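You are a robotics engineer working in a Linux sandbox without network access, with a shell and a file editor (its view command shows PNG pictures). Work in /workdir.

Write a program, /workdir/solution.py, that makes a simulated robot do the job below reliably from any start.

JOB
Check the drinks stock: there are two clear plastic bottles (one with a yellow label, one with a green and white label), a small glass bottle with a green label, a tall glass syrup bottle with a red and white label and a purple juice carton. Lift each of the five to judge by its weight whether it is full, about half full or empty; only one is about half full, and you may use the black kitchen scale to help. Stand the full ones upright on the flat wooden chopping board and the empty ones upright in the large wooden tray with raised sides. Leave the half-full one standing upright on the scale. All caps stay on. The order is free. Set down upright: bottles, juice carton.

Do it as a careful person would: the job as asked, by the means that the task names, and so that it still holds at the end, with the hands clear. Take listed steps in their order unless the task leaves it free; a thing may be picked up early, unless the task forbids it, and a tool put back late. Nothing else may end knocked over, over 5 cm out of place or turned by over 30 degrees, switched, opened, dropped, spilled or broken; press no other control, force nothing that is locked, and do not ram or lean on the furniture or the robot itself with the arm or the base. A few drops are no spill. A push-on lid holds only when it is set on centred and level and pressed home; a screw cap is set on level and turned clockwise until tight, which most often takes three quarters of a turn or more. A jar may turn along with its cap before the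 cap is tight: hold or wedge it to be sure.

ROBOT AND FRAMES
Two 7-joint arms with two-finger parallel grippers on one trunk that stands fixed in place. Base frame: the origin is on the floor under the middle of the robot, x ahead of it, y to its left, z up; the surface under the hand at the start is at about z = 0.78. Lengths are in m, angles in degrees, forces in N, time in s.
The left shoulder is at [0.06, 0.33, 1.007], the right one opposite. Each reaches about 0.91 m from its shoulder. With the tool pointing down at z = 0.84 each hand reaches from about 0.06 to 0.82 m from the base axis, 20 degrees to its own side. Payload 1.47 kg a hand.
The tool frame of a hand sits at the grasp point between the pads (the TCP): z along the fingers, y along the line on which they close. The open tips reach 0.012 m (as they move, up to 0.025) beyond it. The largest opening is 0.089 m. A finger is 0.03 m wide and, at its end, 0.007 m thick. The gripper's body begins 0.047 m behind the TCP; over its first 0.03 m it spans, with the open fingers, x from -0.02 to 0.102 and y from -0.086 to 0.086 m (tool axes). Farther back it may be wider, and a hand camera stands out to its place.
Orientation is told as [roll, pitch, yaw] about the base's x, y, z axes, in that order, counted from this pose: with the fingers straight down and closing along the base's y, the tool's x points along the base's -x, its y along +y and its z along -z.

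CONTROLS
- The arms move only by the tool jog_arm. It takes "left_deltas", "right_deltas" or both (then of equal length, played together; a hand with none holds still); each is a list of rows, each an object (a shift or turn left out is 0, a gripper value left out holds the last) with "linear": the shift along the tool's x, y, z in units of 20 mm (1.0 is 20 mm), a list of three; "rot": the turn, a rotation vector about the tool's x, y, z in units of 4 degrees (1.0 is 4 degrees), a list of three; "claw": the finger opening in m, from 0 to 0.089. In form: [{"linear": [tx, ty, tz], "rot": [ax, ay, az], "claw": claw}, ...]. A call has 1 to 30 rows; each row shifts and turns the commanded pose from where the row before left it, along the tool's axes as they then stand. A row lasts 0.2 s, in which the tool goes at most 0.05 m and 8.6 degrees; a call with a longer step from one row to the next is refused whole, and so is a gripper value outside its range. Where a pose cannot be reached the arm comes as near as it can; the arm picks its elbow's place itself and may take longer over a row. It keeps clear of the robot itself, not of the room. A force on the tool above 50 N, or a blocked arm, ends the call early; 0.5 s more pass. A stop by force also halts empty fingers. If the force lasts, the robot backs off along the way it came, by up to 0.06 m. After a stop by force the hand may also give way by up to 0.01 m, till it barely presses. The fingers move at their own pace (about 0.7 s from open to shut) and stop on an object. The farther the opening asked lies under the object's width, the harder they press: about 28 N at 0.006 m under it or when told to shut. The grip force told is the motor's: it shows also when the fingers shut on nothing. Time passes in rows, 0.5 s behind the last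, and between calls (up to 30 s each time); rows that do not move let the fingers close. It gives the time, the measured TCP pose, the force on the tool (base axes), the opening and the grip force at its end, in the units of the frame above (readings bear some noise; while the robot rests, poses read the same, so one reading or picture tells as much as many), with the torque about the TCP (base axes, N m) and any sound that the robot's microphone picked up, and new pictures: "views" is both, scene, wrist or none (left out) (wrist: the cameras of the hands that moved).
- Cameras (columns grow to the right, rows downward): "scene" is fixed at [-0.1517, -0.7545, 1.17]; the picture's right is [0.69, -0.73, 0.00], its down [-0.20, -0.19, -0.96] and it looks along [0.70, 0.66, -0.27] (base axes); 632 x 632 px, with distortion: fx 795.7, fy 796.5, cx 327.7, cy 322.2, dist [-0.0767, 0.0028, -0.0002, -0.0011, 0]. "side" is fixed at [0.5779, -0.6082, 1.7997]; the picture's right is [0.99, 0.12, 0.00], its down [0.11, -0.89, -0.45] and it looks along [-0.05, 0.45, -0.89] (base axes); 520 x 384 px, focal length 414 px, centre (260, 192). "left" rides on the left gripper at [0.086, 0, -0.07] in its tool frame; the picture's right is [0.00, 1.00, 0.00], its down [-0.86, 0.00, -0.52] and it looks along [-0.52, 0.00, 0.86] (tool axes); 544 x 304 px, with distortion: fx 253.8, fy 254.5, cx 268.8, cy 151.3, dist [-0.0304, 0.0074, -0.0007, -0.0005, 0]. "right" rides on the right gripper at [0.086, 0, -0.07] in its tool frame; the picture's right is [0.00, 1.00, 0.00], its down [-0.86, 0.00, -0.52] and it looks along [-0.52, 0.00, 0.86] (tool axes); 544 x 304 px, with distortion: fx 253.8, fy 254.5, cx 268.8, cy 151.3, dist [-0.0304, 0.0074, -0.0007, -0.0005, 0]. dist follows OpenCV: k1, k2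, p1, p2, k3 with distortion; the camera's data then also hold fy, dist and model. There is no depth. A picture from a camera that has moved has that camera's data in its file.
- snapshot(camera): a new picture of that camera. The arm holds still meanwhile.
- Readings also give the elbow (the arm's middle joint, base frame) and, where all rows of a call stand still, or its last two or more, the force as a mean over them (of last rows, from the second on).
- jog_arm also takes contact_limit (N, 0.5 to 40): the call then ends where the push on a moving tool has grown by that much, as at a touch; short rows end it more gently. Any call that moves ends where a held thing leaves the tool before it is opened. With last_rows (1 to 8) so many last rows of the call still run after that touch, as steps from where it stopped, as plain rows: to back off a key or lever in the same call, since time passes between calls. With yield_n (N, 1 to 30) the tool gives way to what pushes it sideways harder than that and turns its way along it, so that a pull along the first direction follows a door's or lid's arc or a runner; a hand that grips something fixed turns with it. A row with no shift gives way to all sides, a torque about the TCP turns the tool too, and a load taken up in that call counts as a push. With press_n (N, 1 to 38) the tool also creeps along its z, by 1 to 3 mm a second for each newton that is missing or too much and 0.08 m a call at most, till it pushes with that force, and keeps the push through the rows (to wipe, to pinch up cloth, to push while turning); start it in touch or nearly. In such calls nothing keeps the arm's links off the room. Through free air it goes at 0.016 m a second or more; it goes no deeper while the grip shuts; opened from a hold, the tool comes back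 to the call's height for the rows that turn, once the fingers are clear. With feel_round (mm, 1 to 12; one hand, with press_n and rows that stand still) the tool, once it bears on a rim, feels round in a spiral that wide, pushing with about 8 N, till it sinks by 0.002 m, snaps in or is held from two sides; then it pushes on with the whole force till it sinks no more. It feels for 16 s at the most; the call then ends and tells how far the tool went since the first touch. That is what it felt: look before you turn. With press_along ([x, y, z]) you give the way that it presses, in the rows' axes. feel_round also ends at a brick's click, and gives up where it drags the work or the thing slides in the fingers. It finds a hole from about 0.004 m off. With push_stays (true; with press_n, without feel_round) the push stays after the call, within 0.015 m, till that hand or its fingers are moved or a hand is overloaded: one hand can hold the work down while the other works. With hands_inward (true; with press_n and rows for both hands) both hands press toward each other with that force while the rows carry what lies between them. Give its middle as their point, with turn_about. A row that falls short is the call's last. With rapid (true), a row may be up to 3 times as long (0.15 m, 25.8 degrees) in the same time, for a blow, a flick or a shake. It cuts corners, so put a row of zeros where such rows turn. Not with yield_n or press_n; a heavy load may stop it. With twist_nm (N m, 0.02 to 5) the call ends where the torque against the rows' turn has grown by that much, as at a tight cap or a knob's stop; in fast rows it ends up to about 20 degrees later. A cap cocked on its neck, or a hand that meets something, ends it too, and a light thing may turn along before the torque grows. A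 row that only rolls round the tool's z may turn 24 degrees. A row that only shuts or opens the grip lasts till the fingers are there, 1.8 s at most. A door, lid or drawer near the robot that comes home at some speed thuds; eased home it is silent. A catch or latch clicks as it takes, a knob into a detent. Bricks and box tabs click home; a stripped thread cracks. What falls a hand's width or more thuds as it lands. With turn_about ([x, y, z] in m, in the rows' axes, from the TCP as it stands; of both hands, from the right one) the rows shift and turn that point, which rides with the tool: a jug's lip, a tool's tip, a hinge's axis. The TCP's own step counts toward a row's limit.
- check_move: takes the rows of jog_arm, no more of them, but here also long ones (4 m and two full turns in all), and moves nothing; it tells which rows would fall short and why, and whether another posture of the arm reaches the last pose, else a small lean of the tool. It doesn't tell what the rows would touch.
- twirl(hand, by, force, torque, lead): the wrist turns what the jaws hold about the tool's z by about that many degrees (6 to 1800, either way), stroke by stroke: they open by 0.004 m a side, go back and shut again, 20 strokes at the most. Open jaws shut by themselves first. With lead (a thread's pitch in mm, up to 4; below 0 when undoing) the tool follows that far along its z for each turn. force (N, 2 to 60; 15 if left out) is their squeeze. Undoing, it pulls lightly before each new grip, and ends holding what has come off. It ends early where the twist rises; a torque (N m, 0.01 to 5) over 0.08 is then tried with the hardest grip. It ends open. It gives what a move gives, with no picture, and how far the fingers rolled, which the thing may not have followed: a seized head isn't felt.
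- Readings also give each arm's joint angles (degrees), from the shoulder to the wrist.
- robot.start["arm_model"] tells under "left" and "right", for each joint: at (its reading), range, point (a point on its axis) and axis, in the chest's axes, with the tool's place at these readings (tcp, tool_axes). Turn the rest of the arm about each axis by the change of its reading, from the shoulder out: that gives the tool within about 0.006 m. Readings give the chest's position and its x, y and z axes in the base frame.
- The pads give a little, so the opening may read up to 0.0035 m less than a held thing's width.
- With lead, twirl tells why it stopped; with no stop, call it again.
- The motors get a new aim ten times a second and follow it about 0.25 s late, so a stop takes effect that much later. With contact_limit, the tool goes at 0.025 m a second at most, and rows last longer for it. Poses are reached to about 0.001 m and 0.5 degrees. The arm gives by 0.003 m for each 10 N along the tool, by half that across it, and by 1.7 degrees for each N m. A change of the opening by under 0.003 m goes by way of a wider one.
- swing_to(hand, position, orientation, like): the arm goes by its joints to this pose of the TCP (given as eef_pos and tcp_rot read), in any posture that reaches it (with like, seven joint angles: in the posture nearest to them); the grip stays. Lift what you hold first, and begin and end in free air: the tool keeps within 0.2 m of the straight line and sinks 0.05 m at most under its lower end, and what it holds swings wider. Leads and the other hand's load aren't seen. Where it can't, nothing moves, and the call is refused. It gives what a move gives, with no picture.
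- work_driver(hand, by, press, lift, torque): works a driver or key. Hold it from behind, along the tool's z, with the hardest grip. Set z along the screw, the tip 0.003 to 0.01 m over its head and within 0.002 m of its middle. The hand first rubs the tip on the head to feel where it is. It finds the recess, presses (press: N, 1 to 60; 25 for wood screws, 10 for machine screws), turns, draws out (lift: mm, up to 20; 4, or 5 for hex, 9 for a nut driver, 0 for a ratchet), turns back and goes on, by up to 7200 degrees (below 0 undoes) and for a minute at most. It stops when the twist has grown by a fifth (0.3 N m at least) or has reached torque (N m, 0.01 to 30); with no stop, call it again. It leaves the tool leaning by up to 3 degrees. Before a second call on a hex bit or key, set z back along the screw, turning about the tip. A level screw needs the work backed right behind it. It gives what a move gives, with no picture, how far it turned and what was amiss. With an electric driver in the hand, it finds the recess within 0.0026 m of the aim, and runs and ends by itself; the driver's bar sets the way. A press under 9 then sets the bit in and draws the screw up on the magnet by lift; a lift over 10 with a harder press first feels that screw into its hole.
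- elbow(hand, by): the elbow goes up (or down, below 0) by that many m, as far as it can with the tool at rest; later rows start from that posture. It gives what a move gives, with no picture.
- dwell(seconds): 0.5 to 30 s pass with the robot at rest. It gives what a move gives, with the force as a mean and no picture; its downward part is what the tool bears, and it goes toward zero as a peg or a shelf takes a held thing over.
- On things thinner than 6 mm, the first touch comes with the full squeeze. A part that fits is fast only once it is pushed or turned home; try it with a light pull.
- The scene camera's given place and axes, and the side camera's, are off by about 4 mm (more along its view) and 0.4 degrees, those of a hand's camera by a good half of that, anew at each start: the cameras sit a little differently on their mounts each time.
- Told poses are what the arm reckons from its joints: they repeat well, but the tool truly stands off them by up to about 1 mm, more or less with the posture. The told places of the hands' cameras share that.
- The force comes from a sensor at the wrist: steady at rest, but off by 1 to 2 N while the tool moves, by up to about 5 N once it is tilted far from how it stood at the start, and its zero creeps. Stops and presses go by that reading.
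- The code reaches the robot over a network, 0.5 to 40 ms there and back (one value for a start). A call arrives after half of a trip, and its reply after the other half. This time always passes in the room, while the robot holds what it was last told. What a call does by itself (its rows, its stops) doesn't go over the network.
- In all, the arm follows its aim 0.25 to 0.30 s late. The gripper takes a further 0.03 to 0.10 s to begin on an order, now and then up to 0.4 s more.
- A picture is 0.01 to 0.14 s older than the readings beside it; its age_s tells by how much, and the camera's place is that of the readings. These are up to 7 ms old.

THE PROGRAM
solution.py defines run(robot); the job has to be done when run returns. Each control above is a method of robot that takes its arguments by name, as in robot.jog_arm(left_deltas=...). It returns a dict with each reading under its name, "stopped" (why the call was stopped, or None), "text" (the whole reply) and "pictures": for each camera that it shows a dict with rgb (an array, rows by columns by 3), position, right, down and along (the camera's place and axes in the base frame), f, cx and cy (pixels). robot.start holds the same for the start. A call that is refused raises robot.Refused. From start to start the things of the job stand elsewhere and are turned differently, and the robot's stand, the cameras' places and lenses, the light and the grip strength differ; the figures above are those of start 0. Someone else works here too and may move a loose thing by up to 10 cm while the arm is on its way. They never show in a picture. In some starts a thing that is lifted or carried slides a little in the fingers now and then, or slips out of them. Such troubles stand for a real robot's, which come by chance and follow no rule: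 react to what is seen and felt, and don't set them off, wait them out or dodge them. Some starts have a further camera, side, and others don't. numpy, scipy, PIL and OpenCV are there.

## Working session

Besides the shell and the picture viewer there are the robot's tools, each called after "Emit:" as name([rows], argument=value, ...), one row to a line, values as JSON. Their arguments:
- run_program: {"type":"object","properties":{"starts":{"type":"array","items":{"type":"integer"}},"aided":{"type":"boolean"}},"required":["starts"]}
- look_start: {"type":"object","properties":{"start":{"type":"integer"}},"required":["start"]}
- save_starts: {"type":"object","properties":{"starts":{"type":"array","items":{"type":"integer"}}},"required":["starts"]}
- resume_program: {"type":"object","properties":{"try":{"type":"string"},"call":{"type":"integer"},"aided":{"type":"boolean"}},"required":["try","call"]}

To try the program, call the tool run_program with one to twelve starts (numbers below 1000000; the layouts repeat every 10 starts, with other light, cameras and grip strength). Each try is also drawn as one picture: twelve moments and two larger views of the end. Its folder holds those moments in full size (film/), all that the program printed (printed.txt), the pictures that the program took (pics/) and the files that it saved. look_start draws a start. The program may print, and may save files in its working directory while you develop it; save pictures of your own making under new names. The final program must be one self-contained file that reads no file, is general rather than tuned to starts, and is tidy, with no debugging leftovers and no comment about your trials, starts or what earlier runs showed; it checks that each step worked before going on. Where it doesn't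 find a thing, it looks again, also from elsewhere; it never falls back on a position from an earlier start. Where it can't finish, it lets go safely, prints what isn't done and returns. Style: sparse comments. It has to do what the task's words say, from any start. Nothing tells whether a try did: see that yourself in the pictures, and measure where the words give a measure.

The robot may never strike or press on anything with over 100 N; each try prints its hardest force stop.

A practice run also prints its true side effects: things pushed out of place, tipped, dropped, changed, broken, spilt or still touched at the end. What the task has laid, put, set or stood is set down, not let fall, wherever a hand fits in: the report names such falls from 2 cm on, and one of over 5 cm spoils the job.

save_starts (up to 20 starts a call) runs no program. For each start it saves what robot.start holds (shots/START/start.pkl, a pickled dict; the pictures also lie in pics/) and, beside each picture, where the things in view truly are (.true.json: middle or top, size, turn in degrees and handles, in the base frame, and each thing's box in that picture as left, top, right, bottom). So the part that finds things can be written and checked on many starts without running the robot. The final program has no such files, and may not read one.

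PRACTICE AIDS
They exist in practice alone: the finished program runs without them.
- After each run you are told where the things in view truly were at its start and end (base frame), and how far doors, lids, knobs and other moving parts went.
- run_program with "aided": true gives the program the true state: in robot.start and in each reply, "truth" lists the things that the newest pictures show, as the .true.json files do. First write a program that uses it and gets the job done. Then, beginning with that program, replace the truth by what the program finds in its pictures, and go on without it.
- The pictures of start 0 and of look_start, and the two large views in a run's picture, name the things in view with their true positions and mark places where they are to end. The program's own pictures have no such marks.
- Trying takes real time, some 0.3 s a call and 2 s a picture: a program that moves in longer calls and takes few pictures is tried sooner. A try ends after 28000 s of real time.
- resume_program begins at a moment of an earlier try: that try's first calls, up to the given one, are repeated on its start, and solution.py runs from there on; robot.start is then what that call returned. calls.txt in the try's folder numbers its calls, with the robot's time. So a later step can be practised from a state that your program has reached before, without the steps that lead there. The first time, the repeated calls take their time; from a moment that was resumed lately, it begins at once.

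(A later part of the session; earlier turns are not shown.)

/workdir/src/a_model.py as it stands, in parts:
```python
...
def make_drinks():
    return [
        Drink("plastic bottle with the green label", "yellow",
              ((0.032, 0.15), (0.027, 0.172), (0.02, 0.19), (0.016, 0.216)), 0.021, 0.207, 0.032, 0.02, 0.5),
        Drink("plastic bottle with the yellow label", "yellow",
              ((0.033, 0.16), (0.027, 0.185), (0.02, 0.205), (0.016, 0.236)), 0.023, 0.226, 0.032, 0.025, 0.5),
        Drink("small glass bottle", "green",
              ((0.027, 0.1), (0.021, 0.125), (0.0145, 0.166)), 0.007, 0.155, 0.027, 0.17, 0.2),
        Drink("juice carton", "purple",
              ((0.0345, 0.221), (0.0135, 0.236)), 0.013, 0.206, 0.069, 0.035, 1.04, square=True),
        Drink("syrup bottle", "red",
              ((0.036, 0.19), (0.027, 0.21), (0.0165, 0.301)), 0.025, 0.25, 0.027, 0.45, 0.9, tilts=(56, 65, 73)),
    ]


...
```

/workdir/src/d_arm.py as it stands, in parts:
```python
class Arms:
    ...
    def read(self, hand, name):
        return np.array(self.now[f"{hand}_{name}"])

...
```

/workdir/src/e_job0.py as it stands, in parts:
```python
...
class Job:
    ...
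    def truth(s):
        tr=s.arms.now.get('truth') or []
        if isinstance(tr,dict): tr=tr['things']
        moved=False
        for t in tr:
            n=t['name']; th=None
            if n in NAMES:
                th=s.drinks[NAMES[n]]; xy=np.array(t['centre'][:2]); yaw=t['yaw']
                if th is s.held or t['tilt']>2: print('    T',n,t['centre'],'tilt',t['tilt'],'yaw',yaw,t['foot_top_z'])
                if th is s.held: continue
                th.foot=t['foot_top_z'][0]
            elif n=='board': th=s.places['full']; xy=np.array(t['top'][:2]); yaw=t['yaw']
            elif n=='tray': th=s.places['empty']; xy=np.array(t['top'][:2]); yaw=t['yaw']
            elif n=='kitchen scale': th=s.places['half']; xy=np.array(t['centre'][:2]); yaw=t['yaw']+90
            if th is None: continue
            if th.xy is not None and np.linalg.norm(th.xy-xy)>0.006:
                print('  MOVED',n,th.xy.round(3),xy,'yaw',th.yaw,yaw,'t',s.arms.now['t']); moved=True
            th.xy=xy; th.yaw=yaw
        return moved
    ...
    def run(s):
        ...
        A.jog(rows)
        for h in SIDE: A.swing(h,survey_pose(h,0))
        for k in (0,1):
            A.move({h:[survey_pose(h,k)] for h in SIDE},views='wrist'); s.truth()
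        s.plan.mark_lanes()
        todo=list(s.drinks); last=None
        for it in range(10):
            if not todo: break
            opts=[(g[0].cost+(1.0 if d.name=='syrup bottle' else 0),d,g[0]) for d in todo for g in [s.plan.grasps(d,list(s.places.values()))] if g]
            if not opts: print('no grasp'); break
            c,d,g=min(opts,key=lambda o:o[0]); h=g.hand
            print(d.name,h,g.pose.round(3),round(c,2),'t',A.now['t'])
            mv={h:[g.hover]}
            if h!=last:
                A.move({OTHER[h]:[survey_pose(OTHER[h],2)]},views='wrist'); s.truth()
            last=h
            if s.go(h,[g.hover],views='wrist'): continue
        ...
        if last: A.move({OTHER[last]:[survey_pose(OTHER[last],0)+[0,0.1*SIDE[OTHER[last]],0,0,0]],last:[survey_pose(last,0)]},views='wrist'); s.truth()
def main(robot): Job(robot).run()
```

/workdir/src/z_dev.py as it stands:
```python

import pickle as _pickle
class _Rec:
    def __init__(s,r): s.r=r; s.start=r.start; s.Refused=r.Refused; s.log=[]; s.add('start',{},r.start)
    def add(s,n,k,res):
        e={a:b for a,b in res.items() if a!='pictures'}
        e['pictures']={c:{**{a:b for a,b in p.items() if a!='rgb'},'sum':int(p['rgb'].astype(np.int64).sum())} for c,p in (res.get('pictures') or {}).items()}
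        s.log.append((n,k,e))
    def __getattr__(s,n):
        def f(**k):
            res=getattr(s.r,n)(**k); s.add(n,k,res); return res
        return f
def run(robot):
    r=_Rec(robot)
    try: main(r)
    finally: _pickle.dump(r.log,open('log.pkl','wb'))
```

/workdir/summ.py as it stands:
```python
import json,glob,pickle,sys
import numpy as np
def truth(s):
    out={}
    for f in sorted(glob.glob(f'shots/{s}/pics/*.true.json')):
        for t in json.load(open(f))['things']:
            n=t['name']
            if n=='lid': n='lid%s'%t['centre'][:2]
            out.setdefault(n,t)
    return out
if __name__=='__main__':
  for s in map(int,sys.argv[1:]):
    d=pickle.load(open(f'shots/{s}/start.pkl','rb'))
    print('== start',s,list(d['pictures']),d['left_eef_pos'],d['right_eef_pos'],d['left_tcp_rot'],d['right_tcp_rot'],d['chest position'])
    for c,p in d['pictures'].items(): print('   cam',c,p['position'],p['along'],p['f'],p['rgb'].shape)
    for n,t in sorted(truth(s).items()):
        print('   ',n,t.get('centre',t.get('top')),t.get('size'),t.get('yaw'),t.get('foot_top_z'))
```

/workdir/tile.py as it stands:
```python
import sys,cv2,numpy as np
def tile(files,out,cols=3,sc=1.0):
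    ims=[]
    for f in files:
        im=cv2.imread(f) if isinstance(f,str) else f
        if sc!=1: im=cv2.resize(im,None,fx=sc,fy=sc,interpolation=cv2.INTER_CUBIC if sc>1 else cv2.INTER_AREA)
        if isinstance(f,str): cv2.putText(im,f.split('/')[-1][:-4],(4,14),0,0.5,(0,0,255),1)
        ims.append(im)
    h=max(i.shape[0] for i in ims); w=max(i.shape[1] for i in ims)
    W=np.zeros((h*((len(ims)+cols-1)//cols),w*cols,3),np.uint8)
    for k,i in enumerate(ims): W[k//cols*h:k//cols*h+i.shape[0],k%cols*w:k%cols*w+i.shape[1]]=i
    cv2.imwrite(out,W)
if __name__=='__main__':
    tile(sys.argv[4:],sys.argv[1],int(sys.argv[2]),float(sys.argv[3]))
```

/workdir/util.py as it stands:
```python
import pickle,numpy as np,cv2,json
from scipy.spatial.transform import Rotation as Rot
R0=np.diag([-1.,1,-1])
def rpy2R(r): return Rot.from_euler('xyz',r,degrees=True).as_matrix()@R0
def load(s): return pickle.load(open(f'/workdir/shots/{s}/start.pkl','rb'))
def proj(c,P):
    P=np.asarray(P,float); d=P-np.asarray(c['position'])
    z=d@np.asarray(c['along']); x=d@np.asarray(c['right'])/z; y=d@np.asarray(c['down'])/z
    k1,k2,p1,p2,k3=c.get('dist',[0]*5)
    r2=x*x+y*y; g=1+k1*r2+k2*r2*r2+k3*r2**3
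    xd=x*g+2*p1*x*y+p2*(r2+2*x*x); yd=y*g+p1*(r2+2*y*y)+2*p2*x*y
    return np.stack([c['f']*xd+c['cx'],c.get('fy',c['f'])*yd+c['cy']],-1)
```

Emit:
run_program(starts=[0,1,2], aided=true)

```text
start 0: the program ran to its end; ended at 177 s after 82 calls; force stops 0; side effects: none; picture: runs/003_start0/film.png
truly, at the start (base frame, m): soda water bottle middle [0.401, -0.114, 0.886], turned 114.0 degrees; tray top [0.545, -0.33, 0.789], turned 0.0 degrees; lemonade bottle middle [0.55, -0.11, 0.896], turned -90.0 degrees; amber soda bottle middle [0.61, 0.0, 0.862], turned -90.0 degrees; board top [0.404, 0.301, 0.796], turned 3.0 degrees; juice carton middle [0.648, -0.095, 0.896], turned 41.0 degrees; grenadine bottle middle [0.821, -0.098, 0.929], turned 98.0 degrees; kitchen scale pan top [0.438, 0.03, 0.798], turned -90.0 degrees; lid middle [0.401, -0.114, 0.99], turned 114.0 degrees; lid middle [0.55, -0.11, 1.008], turned -90.0 degrees; kitchen scale middle [0.42, 0.03, 0.789], turned -90.0 degrees; kitchen scale tare button middle [0.334, -0.025, 0.799], slid to -0.0 (shut 0.0, open 0.002); lid middle [0.648, -0.095, 1.011], turned 41.0 degrees; wooden board middle [0.404, 0.301, 0.788], turned 3.0 degrees; right table drawer middle [0.507, -0.01, 0.679], slid to 0.0 (shut 0.0, open 0.32); wooden tray middle [0.545, -0.33, 0.811], turned 0.0 degrees
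truly, at the end (base frame, m): soda water bottle middle [0.62, -0.371, 0.895], turned 78.0 degrees; tray top [0.545, -0.33, 0.789], turned 0.0 degrees; lemonade bottle middle [0.472, -0.291, 0.905], turned -109.0 degrees; amber soda bottle middle [0.469, 0.303, 0.878], turned -63.0 degrees; board top [0.404, 0.301, 0.796], turned 3.0 degrees; juice carton middle [0.438, 0.031, 0.914], turned 43.0 degrees; grenadine bottle middle [0.825, -0.099, 0.929], turned 98.0 degrees; kitchen scale pan top [0.438, 0.03, 0.798], turned -90.0 degrees; lid middle [0.472, -0.291, 1.017], turned -109.0 degrees; lid middle [0.438, 0.031, 1.029], turned 43.0 degrees; lid middle [0.62, -0.371, 0.999], turned 78.0 degrees
truly, parts that move: kitchen scale tare button slides from 0 (shut) to 2 (open) mm: -0 at the start, -0 to -0 on the way, -0 at the end; right table drawer slides from 0 (shut) to 320 (open) mm: 0 at the start, 0 to 0 on the way, 0 at the end
 20.2 -52.7]
    T juice carton [0.649, -0.095, 0.941] tilt 0 yaw 41.0 [0.824, 1.058]
  W [3.12 3.11] kg 0.318 level 0.27 gap 0.0675 28.7 [-0.11 -0.37 -0.27]
  path scale [[0.648, -0.095, 1.031, 41.0, 40.0], [0.575, -0.1, 1.031, 39.066, 40.0], [0.438, 0.03, 1.034, 43.603, 40.0]]
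    T juice carton [0.437, 0.03, 0.945] tilt 0 yaw 43.0 [0.828, 1.061]
  gap 0.0675 27.9 [-2.3  1.7 -4. ] [-0.12 -0.34 -0.26] [ 21.5 -15.3  22.5 138.   16.2  16.8 -12.1]
    T juice carton [0.437, 0.03, 0.945] tilt 0 yaw 43.0 [0.828, 1.061]
  down stopped in row 13 (right hand): the force on the tool changed by as much as was asked; the commanded pose now lies on the row's line, as far along as the tool got dz 0.0007 [-2.2  2.  -3.2] load 2.51
  zero -0.11
small glass bottle right [ 0.61   0.     0.935 30.964 30.   ] 4.3 t 111.2
  gap 0.0296 27.8 [-1.6  1.  -0.8] [ 16.2  18.4  15.3 111.7 -11.8  20.9   8.6]
    T amber soda bottle [0.61, -0.001, 0.907] tilt 0 yaw -90.0 [0.824, 0.989]
  W [3.48 3.44] kg 0.353 level 0.91 gap 0.0296 27.9 [-0.09 -0.28 -0.12]
  path board [[0.61, 0.0, 0.98, 30.964, 30.0], [0.525, 0.075, 1.02, 41.055, 30.0], [0.45, 0.15, 1.02, 50.906, 30.0], [0.47, 0.304, 0.981, 57.134, 30.0]]
    T amber soda bottle [0.468, 0.303, 0.91] tilt 0 yaw -63.0 [0.827, 0.992]
  gap 0.0296 28.1 [-1.5  1.5 -3.6] [-0.17 -0.22 -0.15] [ 40.9  38.7  23.5  74.4 -21.1  40.2  11.1]
    T amber soda bottle [0.468, 0.303, 0.91] tilt 0 yaw -63.0 [0.827, 0.992]
  down stopped in row 13 (right hand): the force on the tool changed by as much as was asked; the commanded pose now lies on the row's line, as far along as the tool got dz 0.0006 [-1.5  2.  -2.4] load 1.91
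  zero -0.41
syrup bottle right [ 0.821 -0.098  1.03  16.954 56.   ] 5.29 t 143.1
  gap 0.0269 28.1 [-3.2  1.9 -1.4] [ 13.   35.9   4.   85.  -10.2   3.1   7.4]
    T grenadine bottle [0.823, -0.098, 0.974] tilt 0 yaw 98.0 [0.825, 1.123]
  W [10.71 10.72] kg 1.092 level 0.71 gap 0.0269 27.9 [-0.04 -0.43 -0.24]
  no path
  path scale [[0.821, -0.098, 1.075, 16.954, 56.0]]
    T grenadine bottle [0.823, -0.098, 0.974] tilt 0 yaw 98.0 [0.825, 1.123]
  gap 0.0269 27.9 [ -2.8   1.4 -12.3] [-0.04 -0.43 -0.25] [12.5 33.6  5.2 80.8 -9.2 10.1  6.7]
    T grenadine bottle [0.823, -0.098, 0.974] tilt 0 yaw 98.0 [0.825, 1.123]
  down stopped in row 17 (right hand): the force on the tool changed by as much as was asked; the commanded pose now lies on the row's line, as far along as the tool got dz 0.0001 [-2.3  1.6 -8.7] load 6.98
  zero -0.15

start 1: the program ran to its end; ended at 188 s after 84 calls; force stops 0; side effects: none; picture: runs/003_start1/film.png
truly, at the start (base frame, m): soda water bottle middle [0.484, -0.112, 0.886], turned 56.0 degrees; tray top [0.595, -0.33, 0.789], turned 0.0 degrees; lemonade bottle middle [0.6, -0.11, 0.896], turned -90.0 degrees; amber soda bottle middle [0.684, -0.014, 0.862], turned 84.0 degrees; board top [0.476, 0.309, 0.796], turned 95.0 degrees; juice carton middle [0.842, -0.002, 0.896], turned 98.0 degrees; grenadine bottle middle [0.851, -0.106, 0.929], turned -75.0 degrees; kitchen scale pan top [0.488, 0.03, 0.798], turned -90.0 degrees; lid middle [0.484, -0.112, 0.99], turned 56.0 degrees; lid middle [0.6, -0.11, 1.008], turned -90.0 degrees; kitchen scale tare button middle [0.384, -0.025, 0.799], slid to -0.0 (shut 0.0, open 0.002); kitchen scale middle [0.47, 0.03, 0.789], turned -90.0 degrees; wooden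 tray middle [0.595, -0.33, 0.811], turned 0.0 degrees; lid middle [0.851, -0.106, 1.071], turned -75.0 degrees; wooden board middle [0.476, 0.309, 0.788], turned 95.0 degrees; right table drawer middle [0.557, -0.01, 0.679], slid to 0.0 (shut 0.0, open 0.32)
truly, at the end (base frame, m): soda water bottle middle [0.521, -0.287, 0.895], turned 48.0 degrees; tray top [0.595, -0.33, 0.789], turned 0.0 degrees; lemonade bottle middle [0.671, -0.29, 0.905], turned -108.0 degrees; amber soda bottle middle [0.481, 0.242, 0.878], turned 111.0 degrees; board top [0.476, 0.309, 0.796], turned 95.0 degrees; juice carton middle [0.841, -0.002, 0.896], turned 98.0 degrees; grenadine bottle middle [0.488, 0.032, 0.947], turned -80.0 degrees; kitchen scale pan top [0.488, 0.03, 0.798], turned -90.0 degrees; lid middle [0.521, -0.287, 0.999], turned 48.0 degrees; lid middle [0.488, 0.032, 1.089], turned -80.0 degrees; lid middle [0.671, -0.29, 1.017], turned -108.0 degrees
truly, parts that move: kitchen scale tare button slides from 0 (shut) to 2 (open) mm: -0 at the start, -0 to -0 on the way, -0 at the end; right table drawer slides from 0 (shut) to 320 (open) mm: 0 at the start, 0 to 0 on the way, 0 at the end
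 28.5 [ 1.5  0.3 -0.5] [ 21.3  26.4   5.4 105.4  -8.8   8.6   6.5]
    T amber soda bottle [0.684, -0.014, 0.908] tilt 0 yaw 84.0 [0.825, 0.99]
  W [3.47 3.39] kg 0.35 level 0.9 gap 0.0299 28.0 [0.   0.06 0.02]
  path board [[0.684, -0.014, 0.98, 26.858, 40.0], [0.5, 0.1, 0.98, 44.341, 40.0], [0.482, 0.243, 0.981, 53.657, 40.0]]
    T amber soda bottle [0.483, 0.244, 0.909] tilt 1 yaw 111.0 [0.826, 0.991]
  gap 0.0299 28.5 [ 0.9 -0.6 -3.4] [0.11 0.12 0.12] [ 40.2  25.3  14.4  99.9 -17.1  15.7  12.3]
    T amber soda bottle [0.483, 0.244, 0.909] tilt 1 yaw 111.0 [0.826, 0.991]
  down stopped in row 12 (right hand): the force on the tool changed by as much as was asked; the commanded pose now lies on the row's line, as far along as the tool got dz -0.0002 [ 0.9 -0.2 -2.2] load 1.86
  zero -0.33
syrup bottle right [ 0.851 -0.106  1.03  45.811 56.   ] 2.0 t 121.7
  gap 0.0273 27.7 [ 0.9 -0.2 -0.3] [  1.9  47.   16.7  61.9  38.   30.3 -63.3]
    T grenadine bottle [0.85, -0.105, 0.974] tilt 0 yaw -75.0 [0.824, 1.123]
  W [10.98 10.99] kg 1.12 level 0.74 gap 0.0273 27.6 [0.03 0.12 0.16]
  path scale [[0.851, -0.106, 1.075, 45.811, 56.0], [0.488, 0.03, 1.078, 40.068, 56.0]]
    T grenadine bottle [0.489, 0.032, 0.975] tilt 0 yaw -81.0 [0.826, 1.124]
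  gap 0.0273 27.6 [  1.7  -0.3 -11. ] [0.06 0.1  0.15] [  7.6 -11.8  38.9 134.6  52.3  -1.3 -42.9]
    T grenadine bottle [0.489, 0.032, 0.975] tilt 0 yaw -81.0 [0.826, 1.124]
  down stopped in row 12 (right hand): the force on the tool changed by as much as was asked; the commanded pose now lies on the row's line, as far along as the tool got dz 0.0007 [ 2.9 -0.2 -8.7] load 9.8
  zero 0.34
juice carton right [ 8.42e-01 -2.00e-03  9.86e-01  8.00e+00  5.60e+01] 4.56 t 156.3
  gap 0.0676 28.1 [ 2.   0.9 -1.3] [-132.8  -59.3  140.3   62.3   29.    13.6    7.8]
    T juice carton [0.842, -0.002, 0.94] tilt 0 yaw 98.0 [0.823, 1.057]
  W [2.9  2.98] kg 0.3 level 0.25 gap 0.0676 28.2 [-0.09  0.03 -0.14]
  no path
  path scale [[0.842, -0.002, 1.031, 8.0, 56.0]]
    T juice carton [0.841, -0.001, 0.941] tilt 1 yaw 97.0 [0.824, 1.058]
  gap 0.0676 28.3 [ 2.4  1.3 -4.5] [-0.07  0.04 -0.11] [-132.7  -57.2  137.8   58.8   28.3   19.9    9. ]
    T juice carton [0.841, -0.001, 0.941] tilt 1 yaw 97.0 [0.824, 1.058]
  down stopped in row 17 (right hand): the force on the tool changed by as much as was asked; the commanded pose now lies on the row's line, as far along as the tool got dz 0.0007 [ 2.3  1.4 -2.7] load 2.17
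  zero -0.08

start 2: the program ran to its end; ended at 209 s after 87 calls; force stops 0; side effects: none; picture: runs/003_start2/film.png
truly, at the start (base frame, m): soda water bottle middle [0.42, -0.06, 0.886], turned -90.0 degrees; tray top [0.528, -0.303, 0.789], turned -177.0 degrees; lemonade bottle middle [0.585, -0.055, 0.896], turned 175.0 degrees; amber soda bottle middle [0.566, 0.212, 0.862], turned 75.0 degrees; board top [0.471, 0.398, 0.796], turned -1.0 degrees; juice carton middle [0.735, -0.039, 0.896], turned 63.0 degrees; grenadine bottle middle [0.841, 0.035, 0.929], turned -22.0 degrees; kitchen scale pan top [0.488, 0.08, 0.798], turned -90.0 degrees; lid middle [0.42, -0.06, 0.99], turned -90.0 degrees; lid middle [0.585, -0.055, 1.008], turned 175.0 degrees; kitchen scale tare button middle [0.384, 0.025, 0.799], slid to -0.0 (shut 0.0, open 0.002); kitchen scale middle [0.47, 0.08, 0.789], turned -90.0 degrees; lid middle [0.735, -0.039, 1.011], turned 63.0 degrees; wooden tray middle [0.528, -0.303, 0.811], turned -177.0 degrees
truly, at the end (base frame, m): soda water bottle middle [0.45, -0.266, 0.895], turned -99.0 degrees; tray top [0.528, -0.303, 0.789], turned -177.0 degrees; lemonade bottle middle [0.601, -0.258, 0.905], turned 155.0 degrees; amber soda bottle middle [0.537, 0.396, 0.878], turned 95.0 degrees; board top [0.471, 0.398, 0.796], turned -1.0 degrees; juice carton middle [0.403, -0.369, 0.905], turned 11.0 degrees; grenadine bottle middle [0.49, 0.082, 0.947], turned -3.0 degrees; kitchen scale pan top [0.488, 0.08, 0.798], turned -90.0 degrees; lid middle [0.45, -0.266, 0.999], turned -99.0 degrees; lid middle [0.403, -0.369, 1.02], turned 11.0 degrees; lid middle [0.601, -0.258, 1.017], turned 155.0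 degrees; lid middle [0.49, 0.082, 1.089], turned -3.0 degrees
truly, parts that move: kitchen scale tare button slides from 0 (shut) to 2 (open) mm: -0 at the start, -0 to -0 on the way, -0 at the end; right table drawer slides from 0 (shut) to 320 (open) mm: 0 at the start, 0 to 0 on the way, 0 at the end
058]
  W [0.59 0.56] kg 0.059 level 0.07 gap 0.0309 28.1 [0.   0.03 0.  ]
  path tray [[0.585, -0.055, 1.051, 27.646, 40.0], [0.55, -0.15, 1.091, 20.171, 40.0], [0.601, -0.259, 1.065, 7.466, 40.0]]
    T lemonade bottle [0.601, -0.258, 0.955] tilt 0 yaw 155.0 [0.839, 1.072]
  gap 0.0309 28.1 [-0.2  0.1 -0.4] [-0.03  0.   -0.02] [  7.3 -11.7   0.2 131.   -0.4  20.7   0.3]
    T lemonade bottle [0.601, -0.258, 0.955] tilt 0 yaw 155.0 [0.839, 1.072]
  down stopped in row 19 (right hand): the force on the tool changed by as much as was asked; the commanded pose now lies on the row's line, as far along as the tool got dz 0.0005 [ 0.  -0.1  0.5] load -0.25
  zero 0.1
juice carton left [ 7.35e-01 -3.90e-02  9.86e-01 -2.70e+01  4.00e+01] 0.28 t 119.1
  gap 0.0676 27.9 [0.2 0.7 0.4] [ 20.9  36.    9.9  81.6 -13.7  23.1  10.3]
    T juice carton [0.735, -0.039, 0.941] tilt 0 yaw 63.0 [0.825, 1.058]
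  W [2.7  2.71] kg 0.276 level 0.23 gap 0.0676 27.8 [0.03 0.04 0.01]
  path tray [[0.735, -0.039, 1.031, -27.0, 40.0], [0.475, -0.125, 1.071, -62.632, 40.0], [0.35, -0.225, 1.071, -77.412, 40.0], [0.35, -0.325, 1.071, -81.119, 40.0], [0.401, -0.37, 1.045, -78.997, 40.0]]
    T juice carton [0.402, -0.37, 0.955] tilt 0 yaw 11.0 [0.838, 1.072]
  gap 0.0676 27.1 [-0.1  0.  -2.6] [ 0.01 -0.01 -0.01] [ 41.9  39.9  30.6  69.9 -11.5  35.7 -12.4]
    T juice carton [0.402, -0.37, 0.955] tilt 0 yaw 11.0 [0.838, 1.072]
  down stopped in row 19 (left hand): the force on the tool changed by as much as was asked; the commanded pose now lies on the row's line, as far along as the tool got dz 0.0002 [-0.1  0.1 -1.3] load 1.99
  zero -0.16
syrup bottle right [8.4100e-01 3.5000e-02 1.0300e+00 2.5049e+01 6.5000e+01] 1.5 t 161.0
  gap 0.0265 28.5 [0.1 0.3 0.2] [23.3 52.4  2.  63.3 -5.6 -0.7  3.8]
    T grenadine bottle [0.842, 0.035, 0.975] tilt 1 yaw -22.0 [0.826, 1.125]
  W [10.7  10.68] kg 1.09 level 0.71 gap 0.0265 27.9 [-0.02  0.07 -0.02]
  path scale [[0.841, 0.035, 1.075, 25.049, 65.0], [0.488, 0.08, 1.078, 43.769, 65.0]]
    T grenadine bottle [0.488, 0.083, 0.976] tilt 0 yaw -4.0 [0.827, 1.125]
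  gap 0.0265 27.7 [  0.2  -0.1 -10.6] [0.01 0.08 0.04] [ 37.8  -1.9   7.4 137.2   4.7 -20.3  -3.6]
    T grenadine bottle [0.488, 0.083, 0.976] tilt 0 yaw -4.0 [0.827, 1.125]
  down stopped in row 12 (right hand): the force on the tool changed by as much as was asked; the commanded pose now lies on the row's line, as far along as the tool got dz 0.0001 [ 0.3  0.6 -7.6] load 8.04
  zero 0.09
```

```bash
cd /workdir/runs; ls; for d in $(ls | tail -3); do echo "=== $d"; cut -c1-200 $d/printed.txt | grep -v "  path"; done
```

```text
002_start0
003_start0
003_start1
003_start2
=== 003_start0
plastic bottle with the yellow label right [ 0.55  -0.11   1.006 24.179 40.   ] 0.1 t 14.4
  gap 0.0312 27.9 [-2.   1.4 -1.2] [ 17.7  -8.9   6.8 138.2   3.9  10.9  -2.7]
    T lemonade bottle [0.551, -0.111, 0.941] tilt 1 yaw -90.0 [0.824, 1.058]
  W [0.41 0.35] kg 0.039 level 0.03 gap 0.0312 28.0 [-0.07 -0.37 -0.18]
    T lemonade bottle [0.47, -0.29, 0.955] tilt 0 yaw -109.0 [0.838, 1.072]
  gap 0.0312 28.1 [-1.8  0.8 -1.7] [-0.05 -0.34 -0.07] [  6.7 -40.8  -1.1 153.2  -1.7  27.6   1.5]
    T lemonade bottle [0.47, -0.29, 0.955] tilt 0 yaw -109.0 [0.838, 1.072]
  down stopped in row 19 (right hand): the force on the tool changed by as much as was asked; the commanded pose now lies on the row's line, as far along as the tool got dz 0.0001 [-1.7  0.6 -0.6] loa
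  zero 0.11
plastic bottle with the green label right [ 0.401 -0.114  0.987 32.351 40.   ] 0.12 t 48.9
  gap 0.0308 27.7 [-2.1  1.4 -1.1] [ 28.1 -36.7   6.2 163.7  11.3  13.1  -8. ]
    T soda water bottle [0.402, -0.115, 0.931] tilt 1 yaw 114.0 [0.824, 1.038]
  W [0.52 0.53] kg 0.054 level 0.07 gap 0.0308 27.6 [-0.08 -0.36 -0.22]
    T soda water bottle [0.62, -0.37, 0.944] tilt 0 yaw 78.0 [0.837, 1.051]
  gap 0.0308 27.8 [-1.6  0.5 -1.7] [-0.04 -0.33 -0.03] [ -0.4  -7.6  -3.7 130.4  -0.6  17.    0.6]
    T soda water bottle [0.62, -0.37, 0.944] tilt 0 yaw 78.0 [0.837, 1.051]
  down stopped in row 19 (right hand): the force on the tool changed by as much as was asked; the commanded pose now lies on the row's line, as far along as the tool got dz 0.0005 [-1.8  0.3 -0.7] loa
  zero 0.3
juice carton right [ 0.648 -0.095  0.986 41.    40.   ] 0.26 t 81.0
  gap 0.0675 27.9 [-2.7  2.4 -1.1] [ 17.3  11.2   3.7 114.7  38.3  20.2 -52.7]
    T juice carton [0.649, -0.095, 0.941] tilt 0 yaw 41.0 [0.824, 1.058]
  W [3.12 3.11] kg 0.318 level 0.27 gap 0.0675 28.7 [-0.11 -0.37 -0.27]
    T juice carton [0.437, 0.03, 0.945] tilt 0 yaw 43.0 [0.828, 1.061]
  gap 0.0675 27.9 [-2.3  1.7 -4. ] [-0.12 -0.34 -0.26] [ 21.5 -15.3  22.5 138.   16.2  16.8 -12.1]
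    T juice carton [0.437, 0.03, 0.945] tilt 0 yaw 43.0 [0.828, 1.061]
  down stopped in row 13 (right hand): the force on the tool changed by as much as was asked; the commanded pose now lies on the row's line, as far along as the tool got dz 0.0007 [-2.2  2.  -3.2] loa
  zero -0.11
small glass bottle right [ 0.61   0.     0.935 30.964 30.   ] 4.3 t 111.2
  gap 0.0296 27.8 [-1.6  1.  -0.8] [ 16.2  18.4  15.3 111.7 -11.8  20.9   8.6]
    T amber soda bottle [0.61, -0.001, 0.907] tilt 0 yaw -90.0 [0.824, 0.989]
  W [3.48 3.44] kg 0.353 level 0.91 gap 0.0296 27.9 [-0.09 -0.28 -0.12]
    T amber soda bottle [0.468, 0.303, 0.91] tilt 0 yaw -63.0 [0.827, 0.992]
  gap 0.0296 28.1 [-1.5  1.5 -3.6] [-0.17 -0.22 -0.15] [ 40.9  38.7  23.5  74.4 -21.1  40.2  11.1]
    T amber soda bottle [0.468, 0.303, 0.91] tilt 0 yaw -63.0 [0.827, 0.992]
  down stopped in row 13 (right hand): the force on the tool changed by as much as was asked; the commanded pose now lies on the row's line, as far along as the tool got dz 0.0006 [-1.5  2.  -2.4] loa
  zero -0.41
syrup bottle right [ 0.821 -0.098  1.03  16.954 56.   ] 5.29 t 143.1
  gap 0.0269 28.1 [-3.2  1.9 -1.4] [ 13.   35.9   4.   85.  -10.2   3.1   7.4]
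    T grenadine bottle [0.823, -0.098, 0.974] tilt 0 yaw 98.0 [0.825, 1.123]
  W [10.71 10.72] kg 1.092 level 0.71 gap 0.0269 27.9 [-0.04 -0.43 -0.24]
  no path
    T grenadine bottle [0.823, -0.098, 0.974] tilt 0 yaw 98.0 [0.825, 1.123]
  gap 0.0269 27.9 [ -2.8   1.4 -12.3] [-0.04 -0.43 -0.25] [12.5 33.6  5.2 80.8 -9.2 10.1  6.7]
    T grenadine bottle [0.823, -0.098, 0.974] tilt 0 yaw 98.0 [0.825, 1.123]
  down stopped in row 17 (right hand): the force on the tool changed by as much as was asked; the commanded pose now lies on the row's line, as far along as the tool got dz 0.0001 [-2.3  1.6 -8.7] loa
  zero -0.15
=== 003_start1
plastic bottle with the green label left [  0.484  -0.112   0.987 -46.191  40.   ] 0.08 t 14.3
  gap 0.0307 27.9 [-0.5  0.1  0.6] [ 33.3   6.5  12.7 124.5  -3.9   8.9   2.9]
    T soda water bottle [0.485, -0.111, 0.93] tilt 1 yaw 56.0 [0.823, 1.037]
  W [0.69 0.79] kg 0.075 level 0.11 gap 0.0307 27.5 [ 0.01 -0.02  0.01]
    T soda water bottle [0.52, -0.291, 0.944] tilt 0 yaw 48.0 [0.837, 1.05]
  gap 0.0307 28.0 [-0.6  0.1 -0.2] [ 0.   -0.06  0.04] [ 45.7  33.9  10.8  75.2 -10.7  31.3   6.2]
    T soda water bottle [0.52, -0.291, 0.944] tilt 0 yaw 48.0 [0.837, 1.05]
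  down stopped in row 19 (left hand): the force on the tool changed by as much as was asked; the commanded pose now lies on the row's line, as far along as the tool got dz 0.0011 [-0.1  0.2  1.1] load
  zero 0.39
plastic bottle with the yellow label right [ 0.6   -0.11   1.006 22.166 40.   ] 0.12 t 50.2
  gap 0.0312 28.1 [ 1.5  0.6 -0.5] [ 1.650e+01 -4.000e-01  5.700e+00  1.291e+02  1.000e-01  1.140e+01
 -1.000e-01]
    T lemonade bottle [0.6, -0.11, 0.942] tilt 0 yaw -90.0 [0.825, 1.059]
  W [0.43 0.35] kg 0.04 level 0.03 gap 0.0312 27.8 [0.01 0.07 0.01]
    T lemonade bottle [0.672, -0.29, 0.956] tilt 0 yaw -108.0 [0.839, 1.073]
  gap 0.0312 28.1 [ 1.2  1.2 -1.2] [-0.11  0.05 -0.11] [  6.9   0.9  -3.2 117.5   0.5  21.4  -0.7]
    T lemonade bottle [0.672, -0.29, 0.956] tilt 0 yaw -108.0 [0.839, 1.073]
  down stopped in row 19 (right hand): the force on the tool changed by as much as was asked; the commanded pose now lies on the row's line, as far along as the tool got dz -0.0 [ 1.5  1.1 -0.7] load 
  zero 0.4
small glass bottle right [ 6.8400e-01 -1.4000e-02  9.3500e-01  2.6858e+01  4.0000e+01] 0.21 t 90.1
  gap 0.0299 28.5 [ 1.5  0.3 -0.5] [ 21.3  26.4   5.4 105.4  -8.8   8.6   6.5]
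    T amber soda bottle [0.684, -0.014, 0.908] tilt 0 yaw 84.0 [0.825, 0.99]
  W [3.47 3.39] kg 0.35 level 0.9 gap 0.0299 28.0 [0.   0.06 0.02]
    T amber soda bottle [0.483, 0.244, 0.909] tilt 1 yaw 111.0 [0.826, 0.991]
  gap 0.0299 28.5 [ 0.9 -0.6 -3.4] [0.11 0.12 0.12] [ 40.2  25.3  14.4  99.9 -17.1  15.7  12.3]
    T amber soda bottle [0.483, 0.244, 0.909] tilt 1 yaw 111.0 [0.826, 0.991]
  down stopped in row 12 (right hand): the force on the tool changed by as much as was asked; the commanded pose now lies on the row's line, as far along as the tool got dz -0.0002 [ 0.9 -0.2 -2.2] lo
  zero -0.33
syrup bottle right [ 0.851 -0.106  1.03  45.811 56.   ] 2.0 t 121.7
  gap 0.0273 27.7 [ 0.9 -0.2 -0.3] [  1.9  47.   16.7  61.9  38.   30.3 -63.3]
    T grenadine bottle [0.85, -0.105, 0.974] tilt 0 yaw -75.0 [0.824, 1.123]
  W [10.98 10.99] kg 1.12 level 0.74 gap 0.0273 27.6 [0.03 0.12 0.16]
    T grenadine bottle [0.489, 0.032, 0.975] tilt 0 yaw -81.0 [0.826, 1.124]
  gap 0.0273 27.6 [  1.7  -0.3 -11. ] [0.06 0.1  0.15] [  7.6 -11.8  38.9 134.6  52.3  -1.3 -42.9]
    T grenadine bottle [0.489, 0.032, 0.975] tilt 0 yaw -81.0 [0.826, 1.124]
  down stopped in row 12 (right hand): the force on the tool changed by as much as was asked; the commanded pose now lies on the row's line, as far along as the tool got dz 0.0007 [ 2.9 -0.2 -8.7] loa
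  zero 0.34
juice carton right [ 8.42e-01 -2.00e-03  9.86e-01  8.00e+00  5.60e+01] 4.56 t 156.3
  gap 0.0676 28.1 [ 2.   0.9 -1.3] [-132.8  -59.3  140.3   62.3   29.    13.6    7.8]
    T juice carton [0.842, -0.002, 0.94] tilt 0 yaw 98.0 [0.823, 1.057]
  W [2.9  2.98] kg 0.3 level 0.25 gap 0.0676 28.2 [-0.09  0.03 -0.14]
  no path
    T juice carton [0.841, -0.001, 0.941] tilt 1 yaw 97.0 [0.824, 1.058]
  gap 0.0676 28.3 [ 2.4  1.3 -4.5] [-0.07  0.04 -0.11] [-132.7  -57.2  137.8   58.8   28.3   19.9    9. ]
    T juice carton [0.841, -0.001, 0.941] tilt 1 yaw 97.0 [0.824, 1.058]
  down stopped in row 17 (right hand): the force on the tool changed by as much as was asked; the commanded pose now lies on the row's line, as far along as the tool got dz 0.0007 [ 2.3  1.4 -2.7] loa
  zero -0.08
=== 003_start2
plastic bottle with the green label left [  0.42   -0.06    0.987 -47.291  40.   ] 0.1 t 14.6
  gap 0.0309 27.9 [-0.1 -0.1  0.4] [ 27.6  -8.5  21.  140.9  12.4   7.2  -9.4]
    T soda water bottle [0.42, -0.06, 0.931] tilt 0 yaw -90.0 [0.825, 1.038]
  W [0.41 0.41] kg 0.042 level 0.04 gap 0.0309 28.3 [-0.02  0.01 -0.02]
    T soda water bottle [0.45, -0.266, 0.946] tilt 0 yaw -100.0 [0.839, 1.052]
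  gap 0.0309 28.7 [-0.1  0.2  0. ] [-0.01  0.    0.  ] [ 36.3  22.7  23.6  93.6 -17.1  26.4  10.6]
    T soda water bottle [0.45, -0.266, 0.946] tilt 0 yaw -100.0 [0.839, 1.052]
  down stopped in row 19 (left hand): the force on the tool changed by as much as was asked; the commanded pose now lies on the row's line, as far along as the tool got dz 0.0002 [0.2 0.3 1. ] load -0
  zero -0.05
small glass bottle left [  0.566   0.212   0.935 -13.127  40.   ] 0.11 t 51.2
  gap 0.03 28.0 [ 0.  -0.4  0.4] [  7.5  -3.5   5.2 146.6  -2.1  -3.1   1.7]
    T amber soda bottle [0.566, 0.21, 0.908] tilt 1 yaw 75.0 [0.825, 0.991]
  W [3.6  3.53] kg 0.363 level 0.97 gap 0.03 27.9 [-0.04 -0.03 -0.03]
    T amber soda bottle [0.538, 0.395, 0.908] tilt 1 yaw 96.0 [0.825, 0.991]
  gap 0.03 27.9 [-0.2 -0.2 -3.1] [-0.01 -0.01  0.  ] [ -6.5 -17.   -1.7 150.8  -2.4   6.3   2.2]
    T amber soda bottle [0.538, 0.395, 0.908] tilt 1 yaw 96.0 [0.825, 0.991]
  down stopped in row 12 (left hand): the force on the tool changed by as much as was asked; the commanded pose now lies on the row's line, as far along as the tool got dz 0.0001 [ 0.5  0.2 -2.4] load
  zero -0.01
plastic bottle with the yellow label right [ 0.585 -0.055  1.006 27.646 40.   ] 0.14 t 83.4
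  gap 0.0309 28.5 [0.2 0.1 0.3] [ 18.2   1.3   9.4 127.3  -1.3  11.2   1. ]
    T lemonade bottle [0.585, -0.054, 0.941] tilt 1 yaw 175.0 [0.824, 1.058]
  W [0.59 0.56] kg 0.059 level 0.07 gap 0.0309 28.1 [0.   0.03 0.  ]
    T lemonade bottle [0.601, -0.258, 0.955] tilt 0 yaw 155.0 [0.839, 1.072]
  gap 0.0309 28.1 [-0.2  0.1 -0.4] [-0.03  0.   -0.02] [  7.3 -11.7   0.2 131.   -0.4  20.7   0.3]
    T lemonade bottle [0.601, -0.258, 0.955] tilt 0 yaw 155.0 [0.839, 1.072]
  down stopped in row 19 (right hand): the force on the tool changed by as much as was asked; the commanded pose now lies on the row's line, as far along as the tool got dz 0.0005 [ 0.  -0.1  0.5] loa
  zero 0.1
juice carton left [ 7.35e-01 -3.90e-02  9.86e-01 -2.70e+01  4.00e+01] 0.28 t 119.1
  gap 0.0676 27.9 [0.2 0.7 0.4] [ 20.9  36.    9.9  81.6 -13.7  23.1  10.3]
    T juice carton [0.735, -0.039, 0.941] tilt 0 yaw 63.0 [0.825, 1.058]
  W [2.7  2.71] kg 0.276 level 0.23 gap 0.0676 27.8 [0.03 0.04 0.01]
    T juice carton [0.402, -0.37, 0.955] tilt 0 yaw 11.0 [0.838, 1.072]
  gap 0.0676 27.1 [-0.1  0.  -2.6] [ 0.01 -0.01 -0.01] [ 41.9  39.9  30.6  69.9 -11.5  35.7 -12.4]
    T juice carton [0.402, -0.37, 0.955] tilt 0 yaw 11.0 [0.838, 1.072]
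  down stopped in row 19 (left hand): the force on the tool changed by as much as was asked; the commanded pose now lies on the row's line, as far along as the tool got dz 0.0002 [-0.1  0.1 -1.3] load
  zero -0.16
syrup bottle right [8.4100e-01 3.5000e-02 1.0300e+00 2.5049e+01 6.5000e+01] 1.5 t 161.0
  gap 0.0265 28.5 [0.1 0.3 0.2] [23.3 52.4  2.  63.3 -5.6 -0.7  3.8]
    T grenadine bottle [0.842, 0.035, 0.975] tilt 1 yaw -22.0 [0.826, 1.125]
  W [10.7  10.68] kg 1.09 level 0.71 gap 0.0265 27.9 [-0.02  0.07 -0.02]
    T grenadine bottle [0.488, 0.083, 0.976] tilt 0 yaw -4.0 [0.827, 1.125]
  gap 0.0265 27.7 [  0.2  -0.1 -10.6] [0.01 0.08 0.04] [ 37.8  -1.9   7.4 137.2   4.7 -20.3  -3.6]
    T grenadine bottle [0.488, 0.083, 0.976] tilt 0 yaw -4.0 [0.827, 1.125]
  down stopped in row 12 (right hand): the force on the tool changed by as much as was asked; the commanded pose now lies on the row's line, as far along as the tool got dz 0.0001 [ 0.3  0.6 -7.6] loa
  zero 0.09
```

```bash
cd /workdir; python3 -c "
import cv2,numpy as np,glob
a=cv2.imread('start0/pics/000_side.png'); b=cv2.imread('start0/pics/000_left.png')
t=[cv2.resize(x,None,fx=4,fy=4,interpolation=cv2.INTER_CUBIC) for x in (a[66:88,225:520],a[138:158,225:520],a[264:286,225:520],b[156:178,15:310])]
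cv2.imwrite('v/t.png',np.vstack(t))
"; cd runs; python3 ../tile.py ../v/t2.png 3 1 $(ls 003_start0/pics/*.png | tail -2) $(ls 003_start1/pics/*.png | tail -2) $(ls 003_start2/pics/*.png | tail -2)
```

```text
(no output)
```

View /workdir/v/t.png

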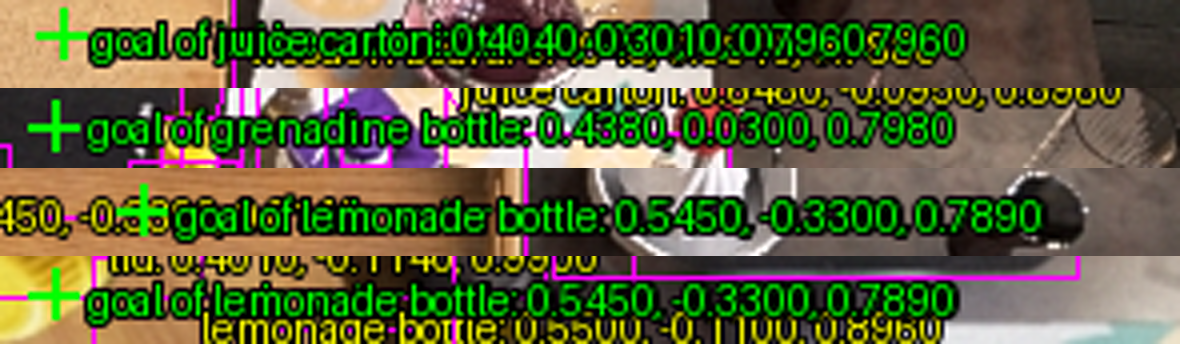

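View /workdir/v/t2.png

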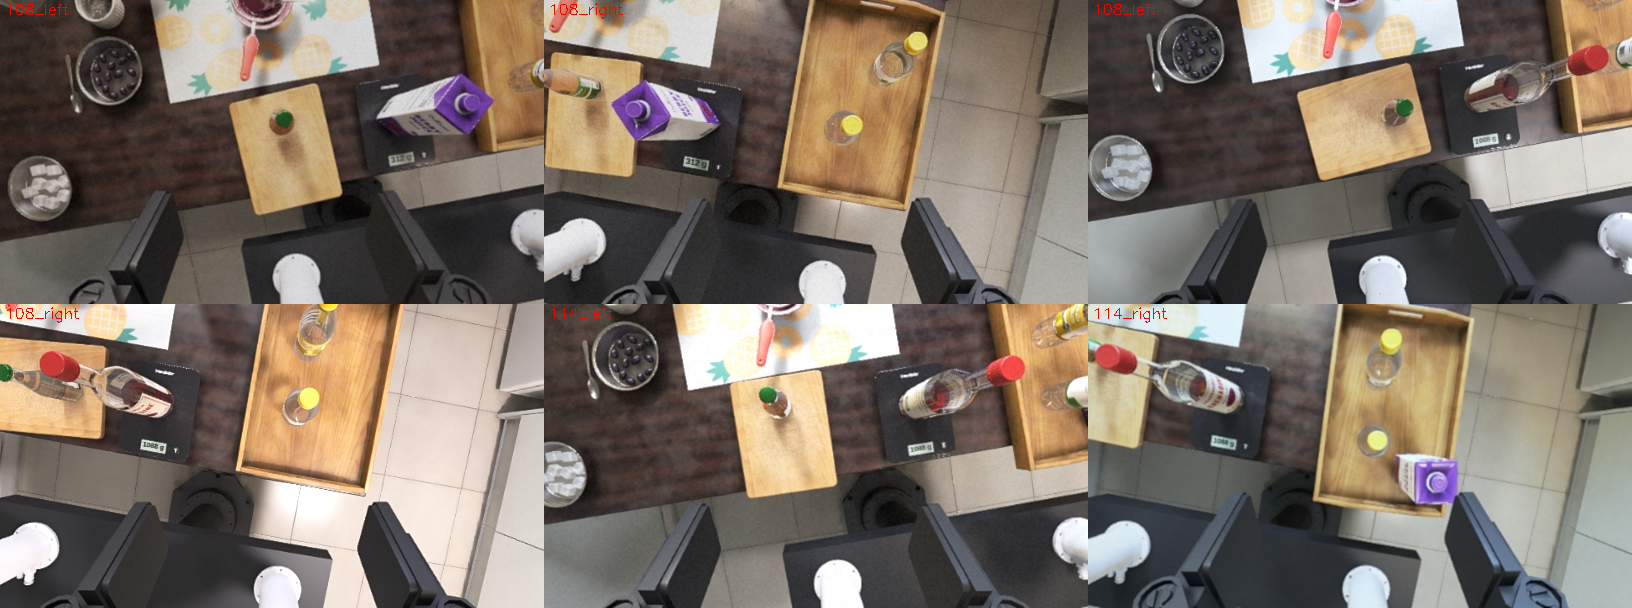

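Emit:
look_start(start=2)

```text
t: 0.0
left_eef_pos: [0.3551, 0.1648, 1.183]
left_tcp_rot: [0.0, 0.0, 0.0]
left_contact_force: [0.0, 0.0, 0.0]
left_moment: [0.0, 0.0, 0.0]
left_finger_gap: 0.0888
left_gripper_force: 0.1
left_joint angles: [53.5, -23.7, -16.9, 102.9, -6.8, 99.9, -143.3]
left_elbow: [0.0288, 0.3968, 1.295]
right_eef_pos: [0.3776, -0.104, 1.1014]
right_tcp_rot: [-0.1, 0.0, 0.0]
right_contact_force: [0.0, 0.0, 0.0]
right_moment: [0.0, 0.0, 0.0]
right_finger_gap: 0.0888
right_gripper_force: 0.2
right_joint angles: [49.6, -17.2, -11.7, 112.0, -3.5, 84.9, -141.3]
right_elbow: [0.044, -0.365, 1.302]
chest position: [-0.0001, 0.0, 1.0069]
chest axes: [[1.0, 0.0, 0.0], [0.0, 1.0, 0.0], [0.0, 0.0, 1.0]]
pictures: runs/004_start2/pics/000_scene.png, runs/004_start2/pics/000_right.png, runs/004_start2/pics/000_left.png, runs/004_start2/pics/000_side.png
```

```bash
cd /workdir; python3 -c "
import cv2,numpy as np,glob
from util import *
from summ import truth
T=truth(2); d=load(2); t=[]
for cam,n in [('left','board'),('left','kitchen scale pan'),('right','tray'),('side','board'),('side','tray')]:
    a=cv2.imread('runs/004_start2/pics/000_%s.png'%cam); u=proj(d['pictures'][cam],T[n]['top']).astype(int)
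    a=cv2.copyMakeBorder(a,0,0,0,300,cv2.BORDER_CONSTANT)
    t.append(cv2.resize(a[u[1]-10:u[1]+12,u[0]-10:u[0]+285],None,fx=4,fy=4,interpolation=cv2.INTER_CUBIC))
cv2.imwrite('v/t.png',np.vstack(t))
"
```

```text
(no output)
```

View /workdir/v/t.png

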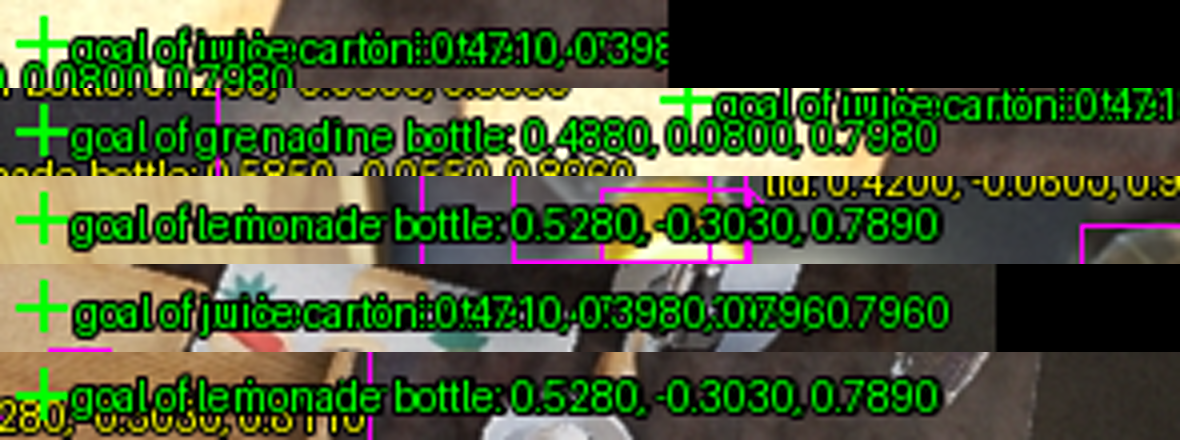

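```bash
cd /workdir/src; sed -i 's/0.207, 0.032, 0.02, 0.5)/0.207, 0.031, 0.03, 0.5)/; s/0.226, 0.032, 0.025, 0.5)/0.226, 0.031, 0.03, 0.5)/; s/0.155, 0.027, 0.17, 0.2)/0.155, 0.03, 0.16, 0.195)/; s/0.206, 0.069, 0.035, 1.04, square/0.206, 0.068, 0.035, 0.275, square/; s/0.25, 0.027, 0.45, 0.9, tilts/0.25, 0.027, 0.63, 0.91, tilts/' a_model.py
python3 - <<'E'
s=open('e_job0.py').read()
s=s.replace("                if th is s.held: continue\n","                if th is s.held: continue\n                th.down=t['tilt']>10\n")
s=s.replace("for d in todo for g in","for d in todo if not getattr(d,'down',0) for g in")
s=s.replace("def main(robot): Job(robot).run()","def main(robot):\n    np.set_printoptions(suppress=True,linewidth=200)\n    try: Job(robot).run()\n    finally: print('.\\n'*700)")
s=s.replace("print('.\\n'*700)","print(' '*1600+'end')")
open('e_job0.py','w').write(s)
E
cat a_model.py c_plan.py d_arm.py e_job0.py z_dev.py > ../solution.py; cd ..; python3 -c "import solution"
```

```text
(no output)
```

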